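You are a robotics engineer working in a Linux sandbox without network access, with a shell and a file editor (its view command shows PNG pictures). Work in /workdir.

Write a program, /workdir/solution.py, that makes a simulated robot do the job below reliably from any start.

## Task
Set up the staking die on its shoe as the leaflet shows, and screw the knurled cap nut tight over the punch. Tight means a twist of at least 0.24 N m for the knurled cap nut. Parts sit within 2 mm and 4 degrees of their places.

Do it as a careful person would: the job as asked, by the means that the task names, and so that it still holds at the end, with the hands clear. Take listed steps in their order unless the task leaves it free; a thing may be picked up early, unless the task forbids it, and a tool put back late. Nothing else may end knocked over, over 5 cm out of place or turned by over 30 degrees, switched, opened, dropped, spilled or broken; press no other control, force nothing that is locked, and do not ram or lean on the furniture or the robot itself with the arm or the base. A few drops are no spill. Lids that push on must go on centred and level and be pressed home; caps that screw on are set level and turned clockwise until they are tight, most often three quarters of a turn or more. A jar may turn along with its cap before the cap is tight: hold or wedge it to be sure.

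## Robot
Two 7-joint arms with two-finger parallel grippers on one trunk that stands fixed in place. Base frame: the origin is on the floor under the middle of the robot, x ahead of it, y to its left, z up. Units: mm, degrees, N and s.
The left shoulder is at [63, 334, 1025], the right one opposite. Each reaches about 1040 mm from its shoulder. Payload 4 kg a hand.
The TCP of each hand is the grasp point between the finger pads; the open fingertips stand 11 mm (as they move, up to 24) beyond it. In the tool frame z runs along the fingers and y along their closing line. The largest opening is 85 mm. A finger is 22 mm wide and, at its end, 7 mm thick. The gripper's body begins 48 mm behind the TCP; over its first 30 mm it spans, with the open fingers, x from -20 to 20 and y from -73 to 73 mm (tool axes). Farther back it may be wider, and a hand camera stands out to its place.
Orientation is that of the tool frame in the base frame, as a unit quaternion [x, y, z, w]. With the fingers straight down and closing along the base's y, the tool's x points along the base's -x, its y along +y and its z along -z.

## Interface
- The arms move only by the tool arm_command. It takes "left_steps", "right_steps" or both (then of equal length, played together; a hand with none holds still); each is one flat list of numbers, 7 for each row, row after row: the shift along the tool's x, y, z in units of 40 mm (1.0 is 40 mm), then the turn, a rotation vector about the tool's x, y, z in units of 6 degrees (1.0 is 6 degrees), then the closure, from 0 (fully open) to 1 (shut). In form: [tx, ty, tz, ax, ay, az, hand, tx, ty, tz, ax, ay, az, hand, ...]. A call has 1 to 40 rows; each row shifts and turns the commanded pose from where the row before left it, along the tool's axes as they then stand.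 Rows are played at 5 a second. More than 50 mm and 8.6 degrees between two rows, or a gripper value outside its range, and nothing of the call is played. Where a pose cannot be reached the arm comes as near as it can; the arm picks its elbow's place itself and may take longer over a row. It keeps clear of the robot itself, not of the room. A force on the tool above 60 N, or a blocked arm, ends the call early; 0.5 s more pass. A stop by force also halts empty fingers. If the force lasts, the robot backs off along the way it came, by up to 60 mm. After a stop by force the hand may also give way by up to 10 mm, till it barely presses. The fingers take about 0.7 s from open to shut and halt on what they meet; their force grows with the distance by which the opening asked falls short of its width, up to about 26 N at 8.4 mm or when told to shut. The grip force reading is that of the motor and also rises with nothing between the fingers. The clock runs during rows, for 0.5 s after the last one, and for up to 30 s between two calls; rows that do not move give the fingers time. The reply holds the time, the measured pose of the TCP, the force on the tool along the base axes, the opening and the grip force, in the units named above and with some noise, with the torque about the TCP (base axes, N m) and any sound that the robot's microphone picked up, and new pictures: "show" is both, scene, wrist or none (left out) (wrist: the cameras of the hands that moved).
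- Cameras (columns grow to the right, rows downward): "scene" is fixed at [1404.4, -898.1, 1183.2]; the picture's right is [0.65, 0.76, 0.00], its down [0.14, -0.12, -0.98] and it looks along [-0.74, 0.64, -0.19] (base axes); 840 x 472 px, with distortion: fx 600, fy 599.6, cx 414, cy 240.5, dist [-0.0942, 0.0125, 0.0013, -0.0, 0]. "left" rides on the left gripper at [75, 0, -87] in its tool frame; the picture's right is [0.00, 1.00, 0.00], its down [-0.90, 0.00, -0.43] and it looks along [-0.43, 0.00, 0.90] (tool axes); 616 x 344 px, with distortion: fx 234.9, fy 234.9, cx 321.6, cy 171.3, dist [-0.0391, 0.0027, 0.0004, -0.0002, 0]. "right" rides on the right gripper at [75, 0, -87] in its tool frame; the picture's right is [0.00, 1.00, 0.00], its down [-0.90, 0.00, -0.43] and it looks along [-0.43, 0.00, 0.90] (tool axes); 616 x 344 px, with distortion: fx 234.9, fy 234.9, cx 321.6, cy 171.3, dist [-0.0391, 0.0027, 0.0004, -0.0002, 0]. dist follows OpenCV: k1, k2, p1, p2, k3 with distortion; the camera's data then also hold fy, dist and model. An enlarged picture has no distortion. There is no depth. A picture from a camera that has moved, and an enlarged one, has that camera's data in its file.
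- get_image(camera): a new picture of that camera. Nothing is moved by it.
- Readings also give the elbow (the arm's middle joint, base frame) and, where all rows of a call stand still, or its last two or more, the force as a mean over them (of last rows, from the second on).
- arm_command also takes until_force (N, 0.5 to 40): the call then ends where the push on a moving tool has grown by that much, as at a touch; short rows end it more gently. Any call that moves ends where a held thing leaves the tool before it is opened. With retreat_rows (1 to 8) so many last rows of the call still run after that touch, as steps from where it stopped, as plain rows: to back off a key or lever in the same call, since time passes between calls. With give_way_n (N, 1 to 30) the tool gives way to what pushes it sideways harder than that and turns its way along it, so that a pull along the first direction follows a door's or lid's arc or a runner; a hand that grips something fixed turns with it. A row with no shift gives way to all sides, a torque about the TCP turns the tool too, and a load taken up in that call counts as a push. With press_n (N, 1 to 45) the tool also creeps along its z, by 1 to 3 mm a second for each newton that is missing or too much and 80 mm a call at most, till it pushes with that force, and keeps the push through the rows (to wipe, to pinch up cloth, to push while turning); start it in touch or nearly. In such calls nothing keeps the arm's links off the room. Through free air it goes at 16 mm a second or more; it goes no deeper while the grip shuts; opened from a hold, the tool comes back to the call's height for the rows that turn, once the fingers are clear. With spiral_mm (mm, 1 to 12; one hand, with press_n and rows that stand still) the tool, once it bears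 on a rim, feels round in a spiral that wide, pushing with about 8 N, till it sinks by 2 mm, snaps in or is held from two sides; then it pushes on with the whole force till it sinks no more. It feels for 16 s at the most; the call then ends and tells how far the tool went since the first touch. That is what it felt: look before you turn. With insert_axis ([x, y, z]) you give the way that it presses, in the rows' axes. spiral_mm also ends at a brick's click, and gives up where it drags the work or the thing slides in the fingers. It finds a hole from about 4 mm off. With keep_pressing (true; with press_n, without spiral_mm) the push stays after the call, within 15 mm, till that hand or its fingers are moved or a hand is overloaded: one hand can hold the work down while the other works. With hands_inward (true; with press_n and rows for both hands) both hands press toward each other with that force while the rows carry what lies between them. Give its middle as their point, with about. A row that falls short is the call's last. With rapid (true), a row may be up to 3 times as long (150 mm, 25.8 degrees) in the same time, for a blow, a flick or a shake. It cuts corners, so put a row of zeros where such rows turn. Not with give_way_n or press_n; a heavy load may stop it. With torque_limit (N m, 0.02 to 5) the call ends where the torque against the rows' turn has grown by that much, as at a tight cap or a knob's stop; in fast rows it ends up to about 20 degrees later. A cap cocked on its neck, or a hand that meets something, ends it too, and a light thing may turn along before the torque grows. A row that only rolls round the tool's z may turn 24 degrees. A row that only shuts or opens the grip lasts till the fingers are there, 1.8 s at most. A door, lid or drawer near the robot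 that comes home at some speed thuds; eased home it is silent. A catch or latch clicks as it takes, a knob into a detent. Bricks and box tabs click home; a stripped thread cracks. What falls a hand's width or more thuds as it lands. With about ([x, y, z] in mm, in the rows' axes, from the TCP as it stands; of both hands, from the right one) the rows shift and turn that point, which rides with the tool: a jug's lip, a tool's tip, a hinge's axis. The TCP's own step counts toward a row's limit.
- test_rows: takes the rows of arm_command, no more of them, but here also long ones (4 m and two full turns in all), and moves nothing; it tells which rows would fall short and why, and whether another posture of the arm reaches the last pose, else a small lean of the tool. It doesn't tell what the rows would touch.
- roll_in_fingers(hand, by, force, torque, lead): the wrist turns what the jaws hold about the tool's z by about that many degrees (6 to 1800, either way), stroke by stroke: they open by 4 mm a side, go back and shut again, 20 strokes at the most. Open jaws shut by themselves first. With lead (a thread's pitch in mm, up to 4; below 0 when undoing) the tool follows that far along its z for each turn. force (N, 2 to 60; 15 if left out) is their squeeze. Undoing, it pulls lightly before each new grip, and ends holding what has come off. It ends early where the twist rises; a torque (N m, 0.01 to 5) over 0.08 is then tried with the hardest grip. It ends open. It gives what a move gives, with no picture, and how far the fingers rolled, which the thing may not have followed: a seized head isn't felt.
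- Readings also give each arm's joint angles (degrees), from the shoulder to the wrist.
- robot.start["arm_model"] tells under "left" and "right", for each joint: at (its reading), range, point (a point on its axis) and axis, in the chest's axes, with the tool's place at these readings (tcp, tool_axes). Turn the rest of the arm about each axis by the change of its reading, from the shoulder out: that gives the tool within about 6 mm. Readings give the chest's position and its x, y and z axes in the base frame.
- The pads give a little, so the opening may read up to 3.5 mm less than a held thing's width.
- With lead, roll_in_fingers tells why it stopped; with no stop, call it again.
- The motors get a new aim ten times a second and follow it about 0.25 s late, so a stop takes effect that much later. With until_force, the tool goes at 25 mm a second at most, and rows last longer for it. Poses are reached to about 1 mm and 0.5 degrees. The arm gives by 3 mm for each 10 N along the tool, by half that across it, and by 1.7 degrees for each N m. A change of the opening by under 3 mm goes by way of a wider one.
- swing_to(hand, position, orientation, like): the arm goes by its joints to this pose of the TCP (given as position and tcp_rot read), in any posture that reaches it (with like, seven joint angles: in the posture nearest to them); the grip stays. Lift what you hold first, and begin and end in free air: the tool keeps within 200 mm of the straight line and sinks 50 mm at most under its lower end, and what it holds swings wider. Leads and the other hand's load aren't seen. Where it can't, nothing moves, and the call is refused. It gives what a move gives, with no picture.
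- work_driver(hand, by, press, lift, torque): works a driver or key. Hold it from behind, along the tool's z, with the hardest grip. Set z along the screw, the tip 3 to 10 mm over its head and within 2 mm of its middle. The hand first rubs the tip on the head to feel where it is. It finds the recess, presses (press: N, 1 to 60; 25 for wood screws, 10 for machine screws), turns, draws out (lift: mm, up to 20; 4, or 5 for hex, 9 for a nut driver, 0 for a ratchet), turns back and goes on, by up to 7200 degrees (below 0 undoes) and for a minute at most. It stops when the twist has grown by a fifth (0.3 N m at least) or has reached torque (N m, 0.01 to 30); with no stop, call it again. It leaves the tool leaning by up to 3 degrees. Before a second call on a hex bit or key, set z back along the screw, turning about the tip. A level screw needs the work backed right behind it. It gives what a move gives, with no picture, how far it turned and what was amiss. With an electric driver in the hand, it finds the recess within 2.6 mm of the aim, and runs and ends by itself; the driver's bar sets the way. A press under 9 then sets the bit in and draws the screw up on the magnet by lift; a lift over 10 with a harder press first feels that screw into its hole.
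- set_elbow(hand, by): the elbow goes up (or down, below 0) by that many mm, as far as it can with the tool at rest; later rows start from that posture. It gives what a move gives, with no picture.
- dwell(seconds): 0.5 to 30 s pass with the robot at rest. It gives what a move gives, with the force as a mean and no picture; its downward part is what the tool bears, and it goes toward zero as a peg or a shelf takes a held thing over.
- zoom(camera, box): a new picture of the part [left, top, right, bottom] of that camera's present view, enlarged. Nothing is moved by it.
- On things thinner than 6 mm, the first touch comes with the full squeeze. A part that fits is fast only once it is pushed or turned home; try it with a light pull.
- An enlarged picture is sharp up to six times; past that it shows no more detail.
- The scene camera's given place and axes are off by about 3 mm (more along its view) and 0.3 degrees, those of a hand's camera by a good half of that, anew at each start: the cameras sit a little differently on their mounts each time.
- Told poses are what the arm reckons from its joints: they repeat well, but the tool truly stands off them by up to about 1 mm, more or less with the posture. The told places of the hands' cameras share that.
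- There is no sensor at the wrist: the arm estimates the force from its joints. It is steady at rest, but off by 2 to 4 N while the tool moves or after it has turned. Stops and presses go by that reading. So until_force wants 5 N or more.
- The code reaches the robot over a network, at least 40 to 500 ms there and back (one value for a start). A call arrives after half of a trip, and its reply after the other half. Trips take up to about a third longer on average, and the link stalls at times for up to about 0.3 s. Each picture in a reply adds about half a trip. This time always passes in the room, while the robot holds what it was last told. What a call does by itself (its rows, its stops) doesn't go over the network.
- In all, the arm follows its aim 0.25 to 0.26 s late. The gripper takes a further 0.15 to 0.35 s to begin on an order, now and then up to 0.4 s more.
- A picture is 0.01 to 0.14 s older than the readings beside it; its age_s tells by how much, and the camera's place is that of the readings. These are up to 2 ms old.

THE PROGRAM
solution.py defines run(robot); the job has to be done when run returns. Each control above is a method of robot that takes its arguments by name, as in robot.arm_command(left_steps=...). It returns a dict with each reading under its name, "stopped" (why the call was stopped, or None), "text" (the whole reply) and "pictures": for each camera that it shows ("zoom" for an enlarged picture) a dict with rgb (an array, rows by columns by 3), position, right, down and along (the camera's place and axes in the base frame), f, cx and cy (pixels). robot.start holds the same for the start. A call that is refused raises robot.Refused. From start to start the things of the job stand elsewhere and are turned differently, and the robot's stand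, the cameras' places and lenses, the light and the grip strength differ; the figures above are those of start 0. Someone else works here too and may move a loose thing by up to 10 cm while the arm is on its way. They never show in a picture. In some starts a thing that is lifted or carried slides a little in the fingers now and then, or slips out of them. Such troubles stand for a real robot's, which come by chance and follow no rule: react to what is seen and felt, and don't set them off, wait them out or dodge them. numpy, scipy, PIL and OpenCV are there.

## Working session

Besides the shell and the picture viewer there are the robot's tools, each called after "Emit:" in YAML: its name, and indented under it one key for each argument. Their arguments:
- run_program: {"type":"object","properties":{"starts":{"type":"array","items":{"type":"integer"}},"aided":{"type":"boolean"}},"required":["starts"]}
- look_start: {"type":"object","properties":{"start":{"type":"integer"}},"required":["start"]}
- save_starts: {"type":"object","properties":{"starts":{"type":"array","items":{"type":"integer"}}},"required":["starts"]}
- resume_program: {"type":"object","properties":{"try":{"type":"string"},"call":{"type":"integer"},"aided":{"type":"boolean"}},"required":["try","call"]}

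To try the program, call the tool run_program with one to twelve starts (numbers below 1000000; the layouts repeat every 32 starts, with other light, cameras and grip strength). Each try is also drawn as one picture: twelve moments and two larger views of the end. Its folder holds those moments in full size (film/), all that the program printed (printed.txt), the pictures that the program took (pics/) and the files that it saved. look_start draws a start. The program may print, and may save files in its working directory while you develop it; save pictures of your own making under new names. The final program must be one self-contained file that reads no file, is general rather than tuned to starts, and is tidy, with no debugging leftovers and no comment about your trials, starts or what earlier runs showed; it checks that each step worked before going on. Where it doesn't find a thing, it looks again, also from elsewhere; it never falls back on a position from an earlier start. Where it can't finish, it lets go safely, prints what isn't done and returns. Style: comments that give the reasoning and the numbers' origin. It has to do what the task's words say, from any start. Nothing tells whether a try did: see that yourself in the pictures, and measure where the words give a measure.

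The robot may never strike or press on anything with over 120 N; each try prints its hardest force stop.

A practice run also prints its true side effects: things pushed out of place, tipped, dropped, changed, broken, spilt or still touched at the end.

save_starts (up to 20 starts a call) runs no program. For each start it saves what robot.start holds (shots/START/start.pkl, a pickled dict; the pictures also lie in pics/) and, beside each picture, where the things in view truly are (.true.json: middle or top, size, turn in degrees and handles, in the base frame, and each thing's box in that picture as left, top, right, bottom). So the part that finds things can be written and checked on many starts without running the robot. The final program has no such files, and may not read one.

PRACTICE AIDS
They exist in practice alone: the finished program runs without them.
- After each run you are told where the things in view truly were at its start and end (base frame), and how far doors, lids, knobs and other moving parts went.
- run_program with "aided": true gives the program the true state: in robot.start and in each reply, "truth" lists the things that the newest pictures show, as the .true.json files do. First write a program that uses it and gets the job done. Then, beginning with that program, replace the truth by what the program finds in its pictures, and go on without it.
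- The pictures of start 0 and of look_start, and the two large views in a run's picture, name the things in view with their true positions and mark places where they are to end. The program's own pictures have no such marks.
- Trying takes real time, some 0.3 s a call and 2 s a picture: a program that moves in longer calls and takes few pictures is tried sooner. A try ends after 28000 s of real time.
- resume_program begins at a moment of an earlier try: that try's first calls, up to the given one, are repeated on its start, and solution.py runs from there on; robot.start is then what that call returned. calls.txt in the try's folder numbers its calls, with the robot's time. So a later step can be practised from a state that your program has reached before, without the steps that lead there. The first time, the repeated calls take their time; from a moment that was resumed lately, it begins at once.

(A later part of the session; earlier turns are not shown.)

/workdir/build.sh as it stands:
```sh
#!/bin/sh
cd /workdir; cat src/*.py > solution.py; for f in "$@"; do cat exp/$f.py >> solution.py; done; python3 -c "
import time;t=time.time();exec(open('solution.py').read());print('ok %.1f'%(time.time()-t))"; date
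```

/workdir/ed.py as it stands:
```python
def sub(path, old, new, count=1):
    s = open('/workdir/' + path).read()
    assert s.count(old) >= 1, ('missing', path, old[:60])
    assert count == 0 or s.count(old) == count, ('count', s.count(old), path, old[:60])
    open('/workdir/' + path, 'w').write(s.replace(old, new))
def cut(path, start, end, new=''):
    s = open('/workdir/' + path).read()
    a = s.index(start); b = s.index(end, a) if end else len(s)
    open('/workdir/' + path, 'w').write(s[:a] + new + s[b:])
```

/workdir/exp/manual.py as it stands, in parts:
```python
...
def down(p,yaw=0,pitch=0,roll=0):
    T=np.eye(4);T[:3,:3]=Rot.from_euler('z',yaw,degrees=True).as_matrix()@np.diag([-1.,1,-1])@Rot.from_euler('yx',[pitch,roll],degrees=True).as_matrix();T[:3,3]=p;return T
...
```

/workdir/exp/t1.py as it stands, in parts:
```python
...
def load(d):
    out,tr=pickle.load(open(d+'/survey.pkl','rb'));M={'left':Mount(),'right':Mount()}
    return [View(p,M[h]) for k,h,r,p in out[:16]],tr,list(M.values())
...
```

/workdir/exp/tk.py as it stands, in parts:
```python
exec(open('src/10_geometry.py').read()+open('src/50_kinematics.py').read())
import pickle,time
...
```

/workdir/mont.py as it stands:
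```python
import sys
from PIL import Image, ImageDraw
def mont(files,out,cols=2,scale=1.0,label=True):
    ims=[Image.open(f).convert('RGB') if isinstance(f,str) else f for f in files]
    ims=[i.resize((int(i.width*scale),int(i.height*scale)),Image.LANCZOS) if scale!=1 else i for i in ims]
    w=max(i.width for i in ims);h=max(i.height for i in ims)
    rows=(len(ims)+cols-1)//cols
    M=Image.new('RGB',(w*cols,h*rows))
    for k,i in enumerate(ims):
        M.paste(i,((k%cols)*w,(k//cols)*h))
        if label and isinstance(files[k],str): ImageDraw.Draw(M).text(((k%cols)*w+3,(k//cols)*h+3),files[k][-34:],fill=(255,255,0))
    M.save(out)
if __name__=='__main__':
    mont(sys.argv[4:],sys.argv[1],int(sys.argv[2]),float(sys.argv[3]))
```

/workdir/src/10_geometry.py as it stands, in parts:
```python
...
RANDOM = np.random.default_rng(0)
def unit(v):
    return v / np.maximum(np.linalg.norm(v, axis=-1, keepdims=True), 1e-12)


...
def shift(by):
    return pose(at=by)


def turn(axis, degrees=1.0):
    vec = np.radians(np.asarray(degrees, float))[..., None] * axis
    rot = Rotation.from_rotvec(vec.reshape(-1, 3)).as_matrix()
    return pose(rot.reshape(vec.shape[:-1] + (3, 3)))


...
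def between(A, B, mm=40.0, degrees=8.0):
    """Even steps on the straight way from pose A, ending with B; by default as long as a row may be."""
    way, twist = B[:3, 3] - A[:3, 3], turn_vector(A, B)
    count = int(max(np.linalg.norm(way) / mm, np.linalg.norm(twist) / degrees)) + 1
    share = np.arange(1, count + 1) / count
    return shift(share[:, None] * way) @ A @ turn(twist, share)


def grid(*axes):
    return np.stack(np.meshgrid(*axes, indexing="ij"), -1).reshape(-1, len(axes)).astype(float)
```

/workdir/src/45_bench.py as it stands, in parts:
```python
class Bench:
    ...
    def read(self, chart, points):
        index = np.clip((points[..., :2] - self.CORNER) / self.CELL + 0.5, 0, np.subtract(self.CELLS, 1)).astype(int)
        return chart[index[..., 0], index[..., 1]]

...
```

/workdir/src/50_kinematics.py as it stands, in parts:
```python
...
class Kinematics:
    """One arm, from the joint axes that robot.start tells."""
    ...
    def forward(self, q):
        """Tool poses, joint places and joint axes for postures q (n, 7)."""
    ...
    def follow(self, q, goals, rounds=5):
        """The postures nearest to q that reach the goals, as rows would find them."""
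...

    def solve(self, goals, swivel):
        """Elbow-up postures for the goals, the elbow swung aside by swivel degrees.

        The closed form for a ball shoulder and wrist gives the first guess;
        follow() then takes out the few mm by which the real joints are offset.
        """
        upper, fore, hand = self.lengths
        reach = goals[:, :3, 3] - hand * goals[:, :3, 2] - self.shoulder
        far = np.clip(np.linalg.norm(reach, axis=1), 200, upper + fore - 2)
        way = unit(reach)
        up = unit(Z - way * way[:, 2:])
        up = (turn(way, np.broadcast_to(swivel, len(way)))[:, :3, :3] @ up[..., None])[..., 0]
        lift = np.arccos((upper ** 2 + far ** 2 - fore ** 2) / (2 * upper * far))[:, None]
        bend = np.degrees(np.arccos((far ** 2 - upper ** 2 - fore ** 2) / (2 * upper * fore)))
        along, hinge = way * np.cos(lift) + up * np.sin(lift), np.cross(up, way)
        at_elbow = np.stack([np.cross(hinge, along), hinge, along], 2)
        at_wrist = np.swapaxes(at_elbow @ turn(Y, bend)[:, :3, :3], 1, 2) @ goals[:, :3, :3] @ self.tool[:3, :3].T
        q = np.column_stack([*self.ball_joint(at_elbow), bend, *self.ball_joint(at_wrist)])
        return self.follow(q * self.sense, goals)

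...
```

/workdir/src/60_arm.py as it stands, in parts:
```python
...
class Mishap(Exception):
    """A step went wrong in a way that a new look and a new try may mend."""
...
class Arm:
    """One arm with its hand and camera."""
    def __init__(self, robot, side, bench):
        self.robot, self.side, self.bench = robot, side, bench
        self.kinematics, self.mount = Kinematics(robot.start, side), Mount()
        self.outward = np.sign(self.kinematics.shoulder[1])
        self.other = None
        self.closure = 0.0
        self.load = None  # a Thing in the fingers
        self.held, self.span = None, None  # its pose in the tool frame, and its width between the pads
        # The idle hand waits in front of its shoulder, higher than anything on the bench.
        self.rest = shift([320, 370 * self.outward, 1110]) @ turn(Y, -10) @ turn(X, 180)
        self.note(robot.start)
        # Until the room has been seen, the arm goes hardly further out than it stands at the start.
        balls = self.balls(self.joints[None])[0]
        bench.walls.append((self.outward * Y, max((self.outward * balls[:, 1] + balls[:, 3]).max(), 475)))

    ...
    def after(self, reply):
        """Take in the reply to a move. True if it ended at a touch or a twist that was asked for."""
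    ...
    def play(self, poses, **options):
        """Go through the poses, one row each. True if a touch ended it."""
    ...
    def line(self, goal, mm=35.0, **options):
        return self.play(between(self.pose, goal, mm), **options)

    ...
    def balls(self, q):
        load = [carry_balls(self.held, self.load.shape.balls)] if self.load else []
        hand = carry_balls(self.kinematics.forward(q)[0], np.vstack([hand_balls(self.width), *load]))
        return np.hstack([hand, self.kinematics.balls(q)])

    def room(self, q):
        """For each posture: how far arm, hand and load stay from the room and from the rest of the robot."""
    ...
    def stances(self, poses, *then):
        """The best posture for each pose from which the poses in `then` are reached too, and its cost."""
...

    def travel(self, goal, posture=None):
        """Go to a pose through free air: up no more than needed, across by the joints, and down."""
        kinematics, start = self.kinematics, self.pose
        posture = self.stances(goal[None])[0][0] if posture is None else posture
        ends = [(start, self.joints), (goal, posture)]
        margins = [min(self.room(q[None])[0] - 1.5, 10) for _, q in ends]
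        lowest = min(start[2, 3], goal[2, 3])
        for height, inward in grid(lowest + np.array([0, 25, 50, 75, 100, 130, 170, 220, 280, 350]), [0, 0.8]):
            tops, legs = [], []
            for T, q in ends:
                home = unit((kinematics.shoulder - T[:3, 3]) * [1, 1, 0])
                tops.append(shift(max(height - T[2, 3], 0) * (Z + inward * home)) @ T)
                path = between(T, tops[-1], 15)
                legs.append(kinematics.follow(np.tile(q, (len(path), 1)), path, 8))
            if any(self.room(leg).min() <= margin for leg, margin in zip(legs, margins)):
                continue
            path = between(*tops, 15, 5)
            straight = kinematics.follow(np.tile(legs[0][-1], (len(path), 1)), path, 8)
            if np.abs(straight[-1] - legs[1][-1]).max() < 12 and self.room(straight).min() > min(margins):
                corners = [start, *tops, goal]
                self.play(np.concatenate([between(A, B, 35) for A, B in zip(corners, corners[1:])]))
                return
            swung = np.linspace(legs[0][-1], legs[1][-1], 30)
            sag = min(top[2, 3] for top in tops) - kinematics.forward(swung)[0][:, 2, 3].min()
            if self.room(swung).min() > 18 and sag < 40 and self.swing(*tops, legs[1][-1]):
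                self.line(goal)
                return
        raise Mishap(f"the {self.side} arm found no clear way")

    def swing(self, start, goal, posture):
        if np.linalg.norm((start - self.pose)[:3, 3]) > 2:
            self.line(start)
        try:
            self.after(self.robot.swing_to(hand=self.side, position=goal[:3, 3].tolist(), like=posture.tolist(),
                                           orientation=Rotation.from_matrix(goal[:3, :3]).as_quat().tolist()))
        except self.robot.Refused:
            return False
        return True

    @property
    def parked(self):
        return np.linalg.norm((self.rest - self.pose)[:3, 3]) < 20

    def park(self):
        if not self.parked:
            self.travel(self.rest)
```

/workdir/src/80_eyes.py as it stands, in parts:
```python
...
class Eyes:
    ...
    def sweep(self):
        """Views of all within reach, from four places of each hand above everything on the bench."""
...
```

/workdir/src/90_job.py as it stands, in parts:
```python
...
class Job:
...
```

```bash
cd /workdir && cat > exp/mock.py <<'EOF'
exec(open('/workdir/exp/lib.py').read())
class Mock:
    class Refused(Exception):pass
    def __init__(s,i):
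        s.start=pickle.load(open(f'/workdir/shots/{i}/start.pkl','rb'));s.st=dict(s.start);s.st['stopped']=None
        s.K={h:Kinematics(s.start,h) for h in('left','right')};s.log=[];s.t=0
    def set(s,h,q):
        T=s.K[h].forward(q[None])[0][0];s.st[h+'_joint angles']=q;s.st[h+'_position']=T[:3,3];s.st[h+'_tcp_rot']=Rotation.from_matrix(T[:3,:3]).as_quat();return dict(s.st)
    def swing_to(s,hand,position,orientation,like):
        s.log.append(hand[0]+'S');s.t+=2+np.abs(np.array(like)-s.st[hand+'_joint angles']).max()/17;return s.set(hand,np.array(like))
    def arm_command(s,**k):
        h='left' if 'left_steps' in k else 'right';q=np.array(s.st[h+'_joint angles']);T=s.K[h].forward(q[None])[0][0];s.log.append(h[0]+'r');s.t+=.5
        for r in np.reshape(k[h+'_steps'],(-1,7)):
            T=T@shift(r[:3]*40)@turn(r[3:6]*6);q=s.K[h].follow(q[None],T[None])[0];assert q[0]<900;s.t+=.2
        return s.set(h,q)
EOF
cat > exp/t3.py <<'EOF'
exec(open('/workdir/exp/mock.py').read())
Arm.zoom=lambda *a:None
for i in range(32):
    r=Mock(i);j=Job(r);t=time.time()
    try:j.eyes.sweep();print(i,' '.join(r.log),round(r.t),round(time.time()-t,1))
    except Mishap as e:print(i,r.log,e,[a.joints for a in j.arms],j.bench.walls)
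EOF
OMP_NUM_THREADS=1 python3 exp/t3.py
```

```text
0 ['lr', 'lS', 'lr'] the right arm found no clear way [array([150.98,  12.81, 130.1 , 104.42,  -7.14,  76.45, -19.56]), array([   5.9,   27.7,   48.8,   78.5,  -20.5,   83. , -137.9])] [(array([0., 1., 0.]), np.float64(488.38301027465246)), (array([-0., -1., -0.]), np.float64(599.7576301005214))]
1 [] the left arm found no clear way [array([-17.4,  21.6, -61.1,  80. ,  18.8,  89.1, 137.7]), array([-16.6,  15.2, -49.6,  85.4,  11.6,  84.6, 147. ])] [(array([0., 1., 0.]), 475), (array([-0., -1., -0.]), 475)]
2 ['lr', 'lS', 'lr'] the right arm found no clear way [array([147.11,  14.17, 128.03, 104.52,  -8.75,  76.79, -17.5 ]), array([-28.9,  28.9, -64.4,  82.3,  26. ,  84.8, 145. ])] [(array([0., 1., 0.]), 475), (array([-0., -1., -0.]), np.float64(501.6495008603588))]
3 ['rS', 'rr'] the left arm found no clear way [array([-38. ,  16.9, -52.9,  91.2,  13.7,  78.7, 163.5]), array([147.16,  14.2 , 128.13, 104.53,  -8.78,  76.81, -17.47])] [(array([0., 1., 0.]), np.float64(476.6168591538673)), (array([-0., -1., -0.]), 475)]
4 rr rS rr lS lr lS lr rS rr rr lr rr lr lS lr rS rr 76 0.5
5 rS rr lr lS lr rS rr lS lr rr lr rr lr lS lr rS rr 78 0.5
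6 rr rS rr lS lr lS lr rS rr rr lr lr rr lS lr rS rr 74 0.3
7 [] the right arm found no clear way [array([ -4.9,  19.6, -22.2,  87.4,   7.6,  74.4, 161.9]), array([-26.1,  30.8, -61. ,  87. ,  27.2,  78.2, 142.9])] [(array([0., 1., 0.]), 475), (array([-0., -1., -0.]), np.float64(498.52615981220856))]
8 [] the left arm found no clear way [array([-25. ,  20.2, -64.1,  88.3,  18.2,  82.8, 140. ]), array([-15.8,  31.6, -54.4,  80.3,  25.5,  81. , 141.6])] [(array([0., 1., 0.]), 475), (array([-0., -1., -0.]), 475)]
9 ['lr', 'lS', 'lr'] the right arm found no clear way [array([146.99,  14.22, 127.93, 104.52,  -8.82,  76.8 , -17.46]), array([-17.8,  15. , -50.7,  84.9,  11.6,  85.4, 147.2])] [(array([0., 1., 0.]), 475), (array([-0., -1., -0.]), 475)]
10 ['rr', 'rS', 'rr'] the left arm found no clear way [array([  13.3,   17.8,   30.6,   79.9,   -9. ,   84.8, -163.1]), array([147.09,  14.21, 128.11, 104.52,  -8.8 ,  76.81, -17.4 ])] [(array([0., 1., 0.]), 475), (array([-0., -1., -0.]), 475)]
11 [] the right arm found no clear way [array([-22.5,  24.7, -52. ,  81.1,  19.3,  83.4, 150.9]), array([-22.5,  16. , -57.8,  80.8,  13.5,  90.5, 145.7])] [(array([0., 1., 0.]), 475), (array([-0., -1., -0.]), 475)]
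12 ['rr', 'rS', 'rr'] the left arm found no clear way [array([-25.6,  20.9, -46.3,  90.1,  15.5,  75.6, 157.4]), array([146.95,  14.27, 128.08, 104.54,  -8.86,  76.83, -17.28])] [(array([0., 1., 0.]), 475), (array([-0., -1., -0.]), 475)]
13 ['rS', 'rr'] the left arm found no clear way [array([   4.4,    9.7,   28. ,   81.9,   -4.5,   89.4, -156.8]), array([147.22,  14.2 , 128.22, 104.53,  -8.76,  76.83, -17.46])] [(array([0., 1., 0.]), np.float64(527.8443689874805)), (array([-0., -1., -0.]), 475)]
14 rr rS rr lr lS lr rS rr lS lr lr rr lr rr lS lr rS rr 74 0.3
15 lr lS lr rr rS rr lS lr rS rr lr rr rr lr lS lr rr rS rr 80 0.5
16 rr rS rr lr lS lr lS lr rS rr lr rr lr rr lS lr rS rr 80 0.6
17 ['lr', 'lS', 'lr'] the right arm found no clear way [array([147.05,  14.24, 127.97, 104.52,  -8.83,  76.82, -17.47]), array([-41.3,  17.7, -77.1,  87. ,  17.3,  88.9, 144.5])] [(array([0., 1., 0.]), 475), (array([-0., -1., -0.]), np.float64(485.9545707069276))]
18 [] the right arm found no clear way [array([-13.6,  23.6, -37.5,  87.5,  14.7,  73.8, 154.3]), array([-10.3,  30.4, -47.1,  78. ,  22. ,  80.9, 143.8])] [(array([0., 1., 0.]), 475), (array([-0., -1., -0.]), 475)]
19 lr lS lr rr rS rr rS rr lS lr rr lr rr lr lS lr rS rr 80 0.6
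20 rS rr lr lS lr rS rr lS lr lr rr lr rr lS lr rS rr 77 0.3
21 ['lr', 'lS', 'lr'] the right arm found no clear way [array([147.11,  14.19, 128.04, 104.51,  -8.77,  76.82, -17.5 ]), array([127.3, -25.1,  82.6,  90.6,  24.9,  92.5, 135.7])] [(array([0., 1., 0.]), 475), (array([-0., -1., -0.]), np.float64(528.7369535238321))]
22 rr rS rr lS lr lS lr rS rr lr rr lr rr lS lr rS rr 76 0.4
23 [] the right arm found no clear way [array([-34.9,  22.6, -79. ,  83.7,  22.1,  91.6, 137.5]), array([-26.7,  18.2, -62.6,  89.7,  16.2,  82. , 142.9])] [(array([0., 1., 0.]), np.float64(495.83253636896)), (array([-0., -1., -0.]), 475)]
24 ['lS', 'lr'] the right arm found no clear way [array([147.17,  14.2 , 128.13, 104.52,  -8.76,  76.83, -17.48]), array([-25.7,  17.4, -62.3,  83.9,  15.3,  87.8, 143.9])] [(array([0., 1., 0.]), 475), (array([-0., -1., -0.]), 475)]
25 [] the right arm found no clear way [array([ -8.2,  19.3, -25. ,  89.2,   8.4,  73.3, 162. ]), array([-17.9,  30.3, -54.7,  80.7,  24.6,  81.4, 143.2])] [(array([0., 1., 0.]), 475), (array([-0., -1., -0.]), 475)]
26 ['rS', 'rr'] the left arm found no clear way [array([  23.7,   28.7,   69.3,   78.8,  -26.7,   90.2, -137.1]), array([147.12,  14.2 , 128.03, 104.48,  -8.78,  76.84, -17.52])] [(array([0., 1., 0.]), np.float64(543.1527083559888)), (array([-0., -1., -0.]), 475)]
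27 [] the right arm found no clear way [array([-11.3,  25.9, -40.3,  82.4,  16.8,  77.7, 150.3]), array([-19. ,  32.9, -59. ,  81.4,  28.1,  81.2, 139.9])] [(array([0., 1., 0.]), 475), (array([-0., -1., -0.]), np.float64(479.0197384898213))]
28 rS rr lS lr rS rr lS lr lr rr lr rr lS lr rS rr 76 0.2
29 ['lS', 'lr', 'rr', 'rS', 'rr', 'lS', 'lr', 'rS', 'rr', 'lr', 'rr', 'lr', 'rr', 'lS', 'lr'] the right arm found no clear way [array([124.9 ,  18.47, 155.68, 108.3 , -12.88,  80.19,  32.62]), array([ 23.05,  26.1 ,   4.78,  77.39,  12.86,  43.97, -26.08])] [(array([0., 1., 0.]), 475), (array([-0., -1., -0.]), np.float64(520.8099530910705))]
30 ['rr', 'rS', 'rr'] the left arm found no clear way [array([-24.4,  21.8, -46.8,  88.7,  16.2,  76.5, 155.9]), array([147.26,  14.16, 128.15, 104.51,  -8.73,  76.82, -17.56])] [(array([0., 1., 0.]), 475), (array([-0., -1., -0.]), 475)]
31 [] the right arm found no clear way [array([-10.7,  30.2, -48.2,  76.5,  22.2,  82.9, 143.7]), array([ -6.3,  19.2, -43.2,  87.2,  13.3,  78.8, 142. ])] [(array([0., 1., 0.]), 475), (array([-0., -1., -0.]), 475)]
```

```bash
cd /workdir && python3 - <<'EOF'
from ed import *
sub('src/50_kinematics.py',"""        return self.follow(q * self.sense, goals)""","""        leans_back = np.abs(q[:, 2]) > 90  # the shoulder gets there without turning about
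        q[leans_back, :3] = (q[leans_back, :3] * [1, -1, 1] + [0, 180, 0]) % 360 - 180
        return self.follow(q * self.sense, goals)""")
sub('exp/t3.py',"[a.joints for a in j.arms],j.bench.walls","[a.joints.round() for a in j.arms]")
sub('exp/t3.py',"print(i,' '.join(r.log),round(r.t),round(time.time()-t,1))","print(i,round(r.t),end='; ')")
EOF
OMP_NUM_THREADS=1 python3 exp/t3.py
```

```text
0 [] the left arm found no clear way [array([  34.,   23.,   70.,   78.,  -22.,   93., -147.]), array([   6.,   28.,   49.,   78.,  -20.,   83., -138.])]
1 47; 2 49; 3 50; 4 44; 5 49; 6 43; 7 51; 8 50; 9 48; 10 ['rr', 'rS', 'rr'] the left arm found no clear way [array([  13.,   18.,   31.,   80.,   -9.,   85., -163.]), array([ 38.,  -5.,   0., 103.,   5.,  76., -39.])]
11 49; 12 49; 13 45; 14 44; 15 49; 16 48; 17 49; 18 49; 19 48; 20 49; 21 49; 22 44; 23 50; 24 49; 25 50; 26 44; 27 50; 28 48; 29 49; 30 49; 31 47; 
```

```bash
cd /workdir && python3 - <<'EOF'
from ed import *
sub('src/60_arm.py',"max((self.outward * balls[:, 1] + balls[:, 3]).max(), 475)))","max((self.outward * balls[:, 1] + balls[:, 3]).max() + 20, 475)))")
cut('src/60_arm.py',"    def travel(","    @property\n    def parked",'''    def travel(self, goal, posture=None):
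        """Go to a pose through free air: up no more than needed, across, and down."""
        kinematics, start = self.kinematics, self.pose
        posture = self.stances(goal[None])[0][0] if posture is None else posture
        ends = [(start, self.joints), (goal, posture)]
        margins = [min(self.room(q[None])[0] - 1.5, 10) for _, q in ends]
        heights = min(start[2, 3], goal[2, 3]) + np.array([0, 25, 50, 75, 100, 130, 170, 220, 280, 350])
        for detour, height, inward in grid([0, 10, 15, 20, 25, 30], heights, [0, 0.8]):
            tops, legs = [], []
            for T, q in ends:
                home = unit((kinematics.shoulder - T[:3, 3]) * [1, 1, 0])
                tops.append(shift(max(height - T[2, 3], 0) * (Z + inward * home)) @ T)
                legs.append(kinematics.trace(q, between(T, tops[-1], 15)))
            if any(self.room(leg).min() <= margin for leg, margin in zip(legs, margins)):
                continue
            first, last = legs[0][-1], legs[1][-1]
            straight = kinematics.trace(first, between(*tops, 15, 5))
            if np.abs(straight[-1] - last).max() < 12 and self.room(straight).min() > min(margins):
                corners = [start, *tops, goal]
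                self.play(np.concatenate([between(A, B, 35) for A, B in zip(corners, corners[1:])]))
                return
            route = [first, RANDOM.normal((first + last) / 2, detour), last] if detour else [first, last]
            if all(map(self.can_swing, route, route[1:])):
                self.arrive(tops[0])
                if all(map(self.swing, route[1:])):
                    self.arrive(goal)
                    return
        raise Mishap(f"the {self.side} arm found no clear way")

    def arrive(self, goal):
        if np.linalg.norm((goal - self.pose)[:3, 3]) > 2:
            self.line(goal)

    def can_swing(self, first, last):
        """A swing turns all joints evenly, provided that the tool neither sags nor strays far on the way."""
        postures = np.linspace(first, last, 30)
        way = self.kinematics.forward(postures)[0][:, :3, 3]
        sag, stray = min(way[[0, -1], 2]) - way[:, 2].min(), way - np.linspace(way[0], way[-1], 30)
        return sag < 40 and np.linalg.norm(stray, axis=1).max() < 190 and self.room(postures).min() > 18

    def swing(self, posture):
        goal = self.kinematics.forward(posture[None])[0][0]
        try:
            self.after(self.robot.swing_to(hand=self.side, position=goal[:3, 3].tolist(), like=posture.tolist(),
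                                           orientation=Rotation.from_matrix(goal[:3, :3]).as_quat().tolist()))
        except self.robot.Refused:
            return False
        return True

''')
sub('src/50_kinematics.py',"    def solve(self",'''    def trace(self, posture, path):
        return self.follow(np.tile(posture, (len(path), 1)), path, 8)

    def solve(self''')
EOF
OMP_NUM_THREADS=1 python3 exp/t3.py; ./build.sh dev
```

```text
0 35; 1 44; 2 44; 3 46; 4 42; 5 46; 6 41; 7 47; 8 45; 9 45; 10 42; 11 45; 12 46; 13 40; 14 41; 15 45; 16 45; 17 45; 18 47; 19 45; 20 46; 21 46; 22 41; 23 44; 24 45; 25 47; 26 39; 27 46; 28 46; 29 45; 30 46; 31 44; ok 0.3
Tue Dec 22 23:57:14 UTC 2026
```

Emit:
run_program:
  starts: [97]
  aided: true

```text
start 97: the program ran to its end; ended at 626 s after 261 calls; force stops 0; side effects: none; picture: runs/020_start97/film.png
truly, at the start (base frame, mm): brass anvil bush middle [511.0, -72.0, 752.0], turned 142.0 degrees; orange nest plate middle [342.0, -50.0, 762.0], turned 103.0 degrees; punch plate middle [399.0, 138.0, 764.0], turned 15.0 degrees; black staking punch middle [578.0, -36.0, 747.0], turned -57.0 degrees; red stop collar middle [576.0, 158.0, 760.0], turned 49.0 degrees; red stop collar middle [604.0, -102.0, 760.0], turned -126.0 degrees; knurled cap nut middle [460.0, -129.0, 752.0], turned -11.0 degrees; leaflet middle [549.0, 330.0, 873.0], turned 6.0 degrees
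truly, at the end (base frame, mm): brass anvil bush middle [515.0, 55.0, 760.0], turned 147.0 degrees; orange nest plate middle [515.0, 55.0, 768.0], turned -180.0 degrees; punch plate middle [515.0, 55.0, 814.0], turned 0.0 degrees; black staking punch middle [515.0, 55.0, 807.0], turned -180.0 degrees; red stop collar middle [577.0, 55.0, 780.0], turned 33.0 degrees; red stop collar middle [453.0, 55.0, 780.0], turned -110.0 degrees; knurled cap nut middle [515.0, 55.0, 830.0], turned -19.0 degrees; leaflet middle [549.0, 330.0, 873.0], turned 6.0 degrees

 388/ 519/ 75 c181 plan right cost 1.2 w18 lean 2 th 82 to [515.4  55.8 814.8] y-180 t0.0
 403/ 532/ 75 c185 creep short 0.6 [-1.1  0.5  1.9]
 404/ 533/ 75 c186 took 18.0 37.1 last look 0.48/111
 413/ 545/ 76 c189 load shift [-0.3 -0.7  1.4] turn [ 0.  -0.2 -0.1] [516.1  58.  866.6] y82 t0.3 0.58/121 0.58/121 [([515.0, 58.0, 867.0], 0)]
 418/ 552/ 76 c191 creep short 0.8 [-0.2 -0.9  2.7]
 430/ 569/ 77 c200 inspect black staking punch True [515.1  55.9 807.4] y79 t0.1 0.66/183 0.66/180 0.11/-8 [([515.0, 56.0, 807.0], 0)]
 440/ 582/ 78 c206 inspect knurled cap nut True [ 460.3 -128.5  752.8] y129 t0.6 0.46/223 0.42/199 [([460.0, -129.0, 752.0], 0)]
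 440/ 588/ 84 c206 plan left cost 0.4 w36 lean 1 th 0 to [515.4  55.7 835.8] y-180 t0.0
 463/ 609/ 84 c211 creep short 1.0 [-0.3 -1.1 -0.3]
 465/ 610/ 84 c212 took 35.6 36.6 last look 0.47/131
 469/ 618/ 85 c215 load shift [-0.  -0.   0.4] turn [ 0.1  0.1 -0. ] [515.2  56.6 859.2] y142 t0.3 0.46/118 0.46/118 [([514.0, 56.0, 859.0], 1)]
 473/ 628/ 85 c217 creep short 2.1 [0.  2.9 3.9]
 484/ 650/ 86 c226 inspect knurled cap nut True [515.4  54.8 836.1] y134 t0.7 0.56/292 0.56/289 0.33/130 0.31/108 [([515.0, 55.0, 836.0], 0)]
 500/ 676/ 86 c230 creep short 0.5 [0.  1.2 0.2]
stroke 240.21192222733123 False 82.99911699071934 [ 0.3 -0.1  0. ] [-2.2 -3.7  0.4] 36.0 [ 64.   57.1  53.7  69.  -44.3  74.7 -92.9]
stroke 240.12489565602448 False 81.99859659215258 [ 0.3  0.1 -0.2] [ 0.4 -2.7  1.1] 36.7 [ 64.1  57.   53.4  69.2 -44.1  74.2 -93. ]
stroke 239.89000240410564 False 80.9990549154688 [0.2 0.1 0.1] [-1.1 -3.2  0.6] 37.0 [ 63.9  57.   53.4  69.5 -44.5  74.1 -92.3]
stroke 240.05118678845344 False 79.99884163718359 [ 0.3 -0.2  0.1] [-2.5 -4.6  2.3] 36.9 [ 63.9  56.7  53.   70.1 -44.3  73.2 -92.3]
 575/ 801/ 86 c248   stop stopped in row 6 (right hand): the torqu [515.3, 55.0, 847.8] [-0.8, -1.7, -0.7]
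stroke 36.08041447519423 True 79.84850657687028 [ 0.2 -0.1  0.1] [-0.8 -1.7 -0.7] 36.8 [43.3 49.   6.7 68.3 -5.8 63.3 87.7]
[ 0.5 -0.5  0.1]
stroke 239.88996703243953 False 78.84896504756844 [ 0.4 -0.1  0. ] [-0.4 -5.   3.1] 36.0 [ 63.5  56.6  51.9  69.9 -43.6  72.9 -92.7]
 614/ 884/ 86 c257   stop stopped in row 25 (right hand): the torq [515.5, 54.9, 846.6] [0.8, -2.3, 1.6]
stroke 187.10126637541063 True 78.0693764376709 [ 0.5 -0.2 -0.1] [ 0.8 -2.3  1.6] 36.4 [ 58.7  53.1  39.7  69.5 -33.3  68.6 -45.7]
[ 0.4 -0.1  0.3]
Done: the die is set up and the cap nut is tight.
 626/ 912/ 86 c261 end
```

```bash
cd /workdir; head -52 runs/020_start97/printed.txt | cut -c1-210
```

```text
  42/  66/  3 c26 add leaflet [552.7 306.6 882.4] y-84 t61.9 0.60/2976 0.16/178
  42/  69/  6 c26 add leaflet [550.9 306.7 881.6] y-84 t61.9 0.48/1634 0.47/1211 0.35/1017 0.30/346
  42/  71/  8 c26 add shoe [517.5  57.6 788.4] y-180 t0.0 0.54/2890 0.54/2867
  94/ 113/ 10 c39 calibrated [515.3  55.8 739.3] -179.97 0.58/7591 [(array([0.4, 1.4, 2.6]), array([0.3, 1.5, 2.1])), (array([2.5, 0.2, 1. ]), array([-2.6,  0.2, -0.8]))]
  94/ 115/ 11 c39 add rack with pegs [675.3  20.8 767.4] y0 t0.1 0.67/3063 0.56/2456
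  94/ 116/ 13 c39 add rack with ribs [350.3  20.6 746.1] y0 t0.0 0.49/1821 0.38/1270
  94/ 117/ 14 c39 add orange nest plate [342.2 -49.2 762.2] y103 t0.1 0.71/907 0.65/660
  94/ 119/ 15 c39 add punch plate [399.8 137.9 764. ] y-165 t9.6 0.75/1957 0.73/1571
  94/ 119/ 16 c39 add brass anvil bush [511.3 -71.  752.5] y-70 t5.0 0.32/109
  94/ 120/ 17 c39 add red stop collar [576.1 158.6 760. ] y101 t0.4 0.46/542 0.44/515
  94/ 121/ 18 c39 add red stop collar [ 604.3 -101.3  759.8] y138 t0.1 0.42/483
  94/ 122/ 19 c39 add black staking punch [578.5 -35.5 746.7] y-146 t84.2 0.43/243
  94/ 124/ 21 c39 add knurled cap nut [ 460.1 -128.8  751.8] y139 t1.1 0.34/230 0.34/223 0.32/112 0.28/90
 115/ 138/ 22 c45 inspect brass anvil bush True [511.6 -72.2 750.9] y-147 t0.0 0.64/297 0.62/285 [([511.0, -72.0, 752.0], 0)]
 115/ 141/ 25 c45 plan left cost 1.5 w28 lean 0 th 0 to [515.4  55.8 759.5] y-180 t0.0
 133/ 152/ 25 c50 creep short 0.9 [-0.1 -1.3  0.1]
 135/ 153/ 25 c51 took 28.0 36.6 last look 0.61/160
 139/ 159/ 25 c56 load shift [-0.  -0.4 -0.3] turn [-0.  0.  0.] [514.9  55.7 779.1] y-143 t0.1 0.58/139 0.58/139 [([515.0, 56.0, 779.0], 0)]
 143/ 162/ 25 c58 creep short 1.9 [ 1.6 -0.2  2.2]
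 154/ 174/ 26 c67 inspect brass anvil bush True [515.4  55.7 760.1] y-143 t0.0 0.41/160 0.36/128 0.35/125 [([515.0, 55.0, 760.0], 0)]
 162/ 183/ 28 c73 inspect orange nest plate True [342.4 -49.3 762.1] y103 t0.1 0.76/990 0.75/987 0.70/730 [([342.0, -50.0, 762.0], 0)]
 162/ 184/ 28 c73 plan left cost 2.2 w56 lean 0 th 0 to [515.4  55.8 767.3] y-180 t0.0
 179/ 193/ 29 c77 creep short 0.6 [ 0.4  1.  -0.9]
 181/ 195/ 29 c78 took 56.0 36.5 last look 0.70/475
 188/ 207/ 29 c83 load shift [ 0.1 -1.1  0.3] turn [ 0.6  0.2 -0. ] [515.7  55.8 787.5] y180 t0.5 0.60/363 0.60/363 [([516.0, 55.0, 788.0], 0)]
 191/ 215/ 29 c85 creep short 1.9 [-2.9  2.7  1.9]
 203/ 248/ 30 c94 inspect orange nest plate True [515.4  55.6 767.5] y-180 t0.3 0.72/893 0.72/884 0.66/653 [([515.0, 55.0, 768.0], 0)]
 210/ 266/ 32 c100 inspect red stop collar True [ 604.3 -101.3  760.6] y141 t0.1 0.59/412 0.59/408 [([576.0, 158.0, 760.0], 0), ([604.0, -102.0, 760.0], 0)]
 210/ 283/ 48 c100 plan right cost 0.3 w28 lean 0 th 0 to [453.4  55.7 779.3] y-180 t0.0
 242/ 316/ 48 c105 creep short 1.1 [-1.1  0.5  0.3]
 243/ 317/ 48 c106 took 27.6 36.9 last look 0.46/163
 249/ 330/ 49 c111 load shift [-0.2  0.6  1.2] turn [ 0.  -0.1 -0. ] [452.5  55.5 858. ] y157 t0.3 0.61/197 0.61/197 [([576.0, 158.0, 760.0], 0), ([452.0, 55.0, 859.0], 0)]
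 256/ 340/ 49 c113 creep short 1.6 [-3.2 -1.6  5.3]
 269/ 362/ 50 c123 inspect red stop collar True [453.6  55.4 780.1] y156 t0.0 0.69/400 0.69/399 [([576.0, 158.0, 760.0], 0), ([453.0, 55.0, 780.0], 0)]
 277/ 376/ 51 c129 inspect red stop collar True [576.1 158.3 759.8] y23 t0.1 0.54/362 0.53/350 [([576.0, 158.0, 760.0], 0), ([453.0, 55.0, 780.0], 0)]
 277/ 389/ 64 c129 plan left cost 0.3 w28 lean 0 th 0 to [577.4  55.8 779.3] y-180 t0.0
 304/ 419/ 64 c134 creep short 1.1 [0.2 1.4 0.7]
 306/ 420/ 64 c135 took 28.0 36.6 last look 0.35/108
 309/ 425/ 64 c138 load shift [-0.6  0.6  0. ] turn [0.1 0.1 0. ] [576.9  54.8 858.1] y8 t0.3 0.55/182 0.55/182 [([577.0, 54.0, 859.0], 0), ([453.0, 55.0, 780.0], 0)]
 317/ 432/ 64 c140 creep short 2.0 [-1.1 -2.1  2.4]
 328/ 445/ 65 c149 inspect red stop collar True [577.3  55.9 780.4] y6 t0.0 0.70/412 0.70/411 [([577.0, 55.0, 780.0], 0), ([453.0, 55.0, 780.0], 0)]
 336/ 456/ 67 c155 inspect punch plate True [399.8 137.8 763.8] y-165 t9.2 0.75/1234 0.75/1234 0.75/1030 [([399.0, 138.0, 764.0], 10)]
 336/ 457/ 68 c155 plan right cost 1.4 w52 lean 9 th 0 to [515.4  55.8 813.6] y-180 t0.0
 359/ 476/ 69 c160 creep short 0.3 [-2.4 -0.5  0.1]
 361/ 478/ 69 c161 took 52.0 37.1 last look 0.72/581
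 365/ 485/ 69 c164 load shift [-0.   0.5  1. ] turn [0.3 0.  0. ] [515.6  56.3 852.1] y180 t0.3 0.67/505 0.67/505 [([515.0, 56.0, 853.0], 1)]
 370/ 491/ 69 c166 creep short 1.1 [ 0.9 -0.2 -2.3]
 380/ 504/ 70 c175 inspect punch plate True [515.8  55.9 813.4] y-180 t0.4 0.81/1255 0.81/1240 [([515.0, 56.0, 814.0], 0)]
 388/ 516/ 72 c181 inspect black staking punch True [578.8 -35.8 747.1] y-147 t84.2 0.51/218 0.51/215 0.21/39 [([578.0, -36.0, 747.0], 84)]
 388/ 519/ 75 c181 plan right cost 1.2 w18 lean 2 th 82 to [515.4  55.8 814.8] y-180 t0.0
 403/ 532/ 75 c185 creep short 0.6 [-1.1  0.5  1.9]
 404/ 533/ 75 c186 took 18.0 37.1 last look 0.48/111
```

View /workdir/runs/020_start97/film.png

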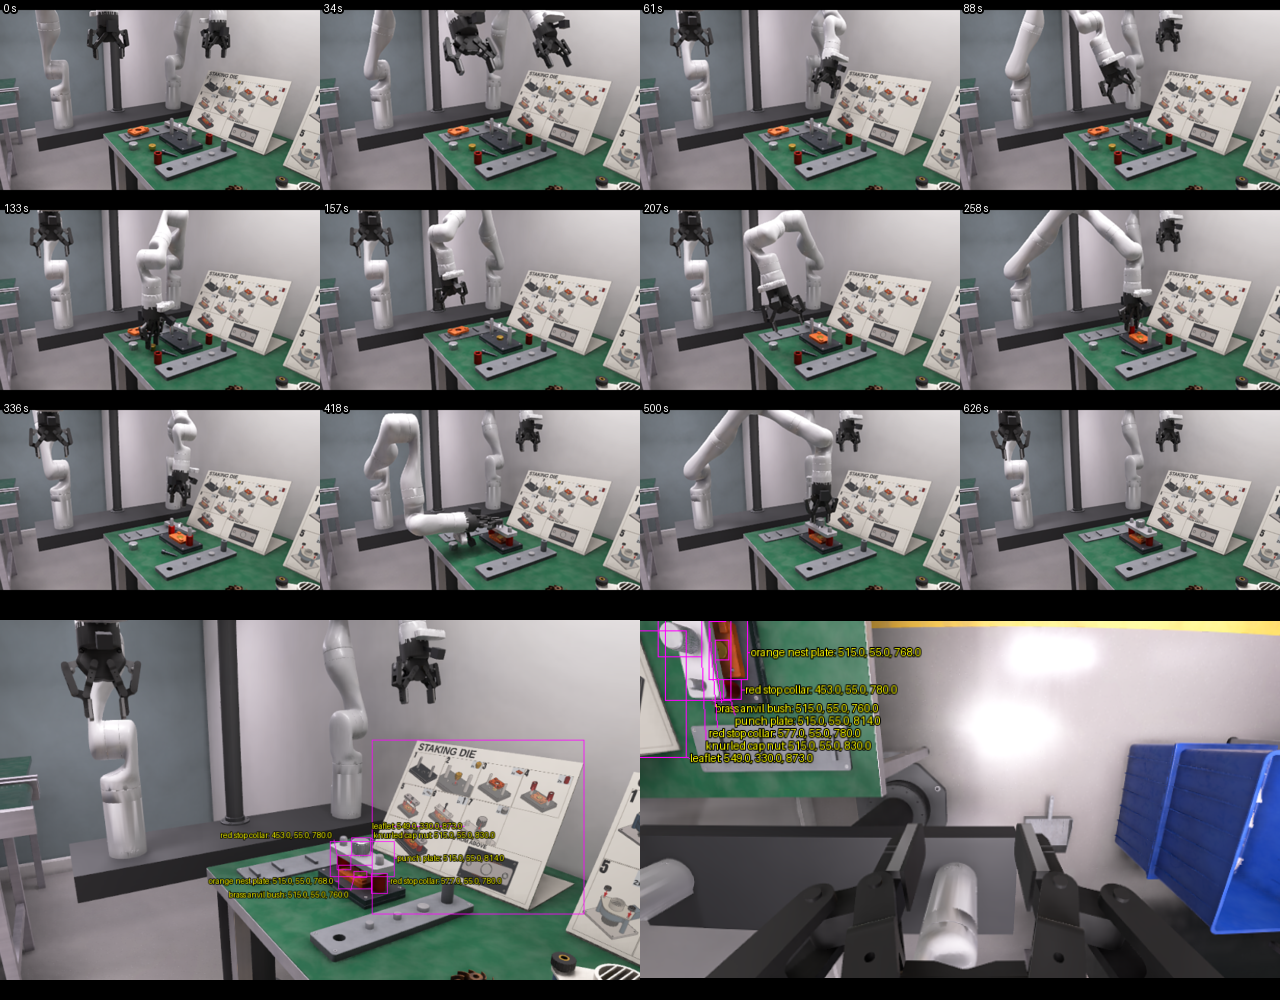

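```bash
cd /workdir && grep -c roll_in runs/0*/calls.txt | grep -v ':0'; ls runs; for d in $(grep -l roll_in runs/0*/calls.txt); do echo $d; grep -i -h "roll\|twist" $(dirname $d)/printed.txt | cut -c1-400 | head -8; done
```

```text
runs/012_start129/calls.txt:1
runs/013_start129/calls.txt:2
runs/014_start129/calls.txt:2
002_start1
004_start1
005_start1
006_start1
007_start1
008_start33
008_start65
009_start129
009_start161
009_start193
009_start97
010_start97
011_start97
012_start129
013_start129
014_start129
015_start320
015_start328
016_start321
016_start322
016_start323
016_start324
016_start325
016_start326
016_start327
016_start329
016_start330
016_start331
017_start97
018_start97
019_start97
020_start97
runs/012_start129/calls.txt
['fingers rolled: 800.0', 'strokes: 5'] None 311.0
rolled 851.3 [-4.5, -0.1, -2.0] 0.095 0.016 130.5 832.0 102.0 0.1
runs/013_start129/calls.txt
['fingers rolled: 800.0', 'strokes: 5'] None 304.7
rolled [-5.4, 0.8, -2.1] 0.12 129.9 832.0 101.0 0.1 85
['fingers rolled: 374.0', 'strokes: 5', 'stopped: the twist at the wrist rose to the torque asked for'] the twist at the wrist rose to the torque asked for 356.0
rolled [0.2, -0.8, 0.8] 0.0 -82.3 830.0 73.0 0.0 140
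runs/014_start129/calls.txt
 [-4.1, 0.1, -3.3] 0.1 past -22.0 54.0 0.0 ['fingers rolled: 370.0', 'strokes: 3']
```

```bash
cd /workdir && tail -25 runs/013_*/printed.txt | cut -c1-200; tail -40 runs/013_*/solution.py
```

```text
on [1.4, -2.5, 0.9] 0.01 62.1 830.0 87.0 11.1 181
on [0.8, -1.4, 0.9] 0.13 56.1 830.0 82.0 10.8 183
on [0.8, -0.5, 1.0] 0.08 50.1 830.0 80.0 11.3 184
on [0.0, 0.0, 2.7] 0.18 44.0 830.0 79.0 12.3 186
on [-0.6, -1.9, 1.1] 0.06 38.1 830.0 79.0 11.6 187
grip 31 35.6 19.2 [-0.6, -1.5, 1.2] None []
on [-0.4, -2.5, 1.4] 0.21 32.3 830.0 79.0 17.5 191
on [3.3, -0.5, 1.9] 0.22 26.2 830.0 76.0 18.4 192
on [2.2, -0.5, 1.2] 0.22 20.0 830.0 76.0 18.6 194
on [2.3, -2.0, 1.9] 0.12 13.9 830.0 76.0 17.9 195
on [0.2, -0.5, 2.4] 0.26 8.4 830.0 76.0 19.1 197
grip 29 35.6 31.3 [0.6, -0.3, 2.6] None []
on [1.7, -1.1, 2.1] 0.29 2.3 830.0 72.0 31.3 200
on [1.9, -1.0, 0.6] 0.2 -3.8 830.0 72.0 30.8 202
on [1.4, -2.1, 1.5] 0.25 -9.6 830.0 72.0 30.5 204
on [2.2, -1.7, 1.2] 0.44 -15.7 830.0 72.0 30.3 206
on [0.3, -0.6, 1.3] 0.23 -21.8 830.0 71.0 30.5 207
grip 0 35.9 30.1 [0.0, -0.2, 1.4] None []
on [1.5, -1.5, 1.7] 0.35 -27.8 830.0 71.0 30.3 210
on [2.7, -2.1, 1.0] 0.45 -33.6 830.0 71.0 31.2 212
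on [1.5, -2.6, 0.8] 0.17 -39.9 830.0 70.0 31.9 213
on [0.6, -0.8, 0.3] 0.21 -45.9 830.0 70.0 30.9 215
on [-0.3, -1.7, 0.0] 0.47 -51.5 830.0 70.0 30.8 217
grip 50 50.0 0.1 [0.0, -0.5, -0.5] None []
open [0.0, -0.5, -0.5] -0.02 -52.0 830.0 70.0 0.1 219
    return True
def tip(w): return 11+np.sqrt(57.5**2-(w/2-5.5)**2)-44
def grip(b,h,w):
    b.g[h]=float(np.clip(1-w/85,0,1));b.r=b.robot.arm_command(**{h+'_steps':[0,0,0,0,0,0,b.g[h]]*2});print('grip',w,b.r[h+'_grip_width'],b.r[h+'_grasp_force'],b.r[h+'_force'],b.r['stopped'],extra(b.r))
def extra(r): return [l for l in r['text'].split('\n') if not any(k in l for k in ['time_s','_position','tcp_rot','_force:','_moment','grip_width','joint angles','_elbow','chest'])]
def tru(b,n):
    r=b.robot.get_image(camera='scene');print([(t['centre'],t['yaw'],t['tilt'],{k:v for k,v in t.items() if k not in('name','centre','yaw','tilt','size','box')}) for t in r['truth'] if n in t['name']])
def inhand(b,h,k):
    b.out.append((b.tag,h,{k:v for k,v in b.r.items() if k!='pictures'},b.zoom(h,carry(pose_of(b.r,h),np.array([[0,0,25]]))[0],k)))
def pickplace(b,h,name,Tp,G,w,Tg,up,k=3):
    b.tag=name
    swing(b,h,shift([0,0,130])@Tp@G);grip(b,h,w+16)
    b.move(h,shift([0,0,30])@Tp@G);b.move(h,Tp@G,until_force=8);grip(b,h,0)
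    b.move(h,shift([0,0,140])@Tp@G,mm=20);inhand(b,h,k)
    swing(b,h,shift([0,0,140])@Tg@G)
    b.move(h,shift([0,0,up])@Tg@G,mm=20);b.r=b.robot.dwell(seconds=.5);b.move(h,shift([0,0,up])@Tg@G,mm=20);inhand(b,h,k);inhand(b,h,1.2);tru(b,name)
    b.move(h,shift([0,0,-3])@Tg@G,until_force=10,mm=max(2,(up+8)/38));print(b.r['text']);tru(b,name)
def let(b,h,w,name):
    grip(b,h,w+12);b.move(h,shift([0,0,120])@pose_of(b.r,h));tru(b,name)
def extra(r): return [l for l in r["text"].split("\n") if not any(k in l for k in ["time_s","_position","tcp_rot","force:","_moment","grip_width","joint","_elbow","chest"])]
def run(robot):
    np.set_printoptions(precision=3,suppress=True)
    b=B(robot);h='left';b.g[h]=1;t0=time.time()
    def st(tag=''):
        t=[t for t in b.r['truth'] if 'knurled' in t['name']][0]
        print(tag,b.r['left_force'],b.r['left_moment'][2],round(float(heading(pose_of(b.r,h)[:3,0])),1),t['centre'][2],t['yaw'],b.r['left_grasp_force'],int(time.time()-t0))
    for i in range(3):
        b.r=robot.roll_in_fingers(hand=h,by=1800,force=15,torque=0.3,lead=1.5);print(extra(b.r),b.r['stopped'],b.r['time_s']);s=b.r['stopped'];st('rolled')
        if s or len(extra(b.r))>2:break
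    b.r=robot.arm_command(left_steps=[0,0,0,0,0,-3,.35]*8)
    grip(b,h,0);st('grip')
    for i in range(8):
        b.r=robot.arm_command(left_steps=[0,0,0,0,0,.25,1]*2);st('on')
    for i in range(5):
        b.r=robot.arm_command(left_steps=[0,0,0,0,0,-.5,1]*4);st('back')
    for w in [33,31,29,0]:
      grip(b,h,w)
      for i in range(10 if w==33 else 5):
        b.r=robot.arm_command(left_steps=[0,0,0,0,0,.5,b.g[h]]*2);st('on')
    grip(b,h,50);st('open')
```

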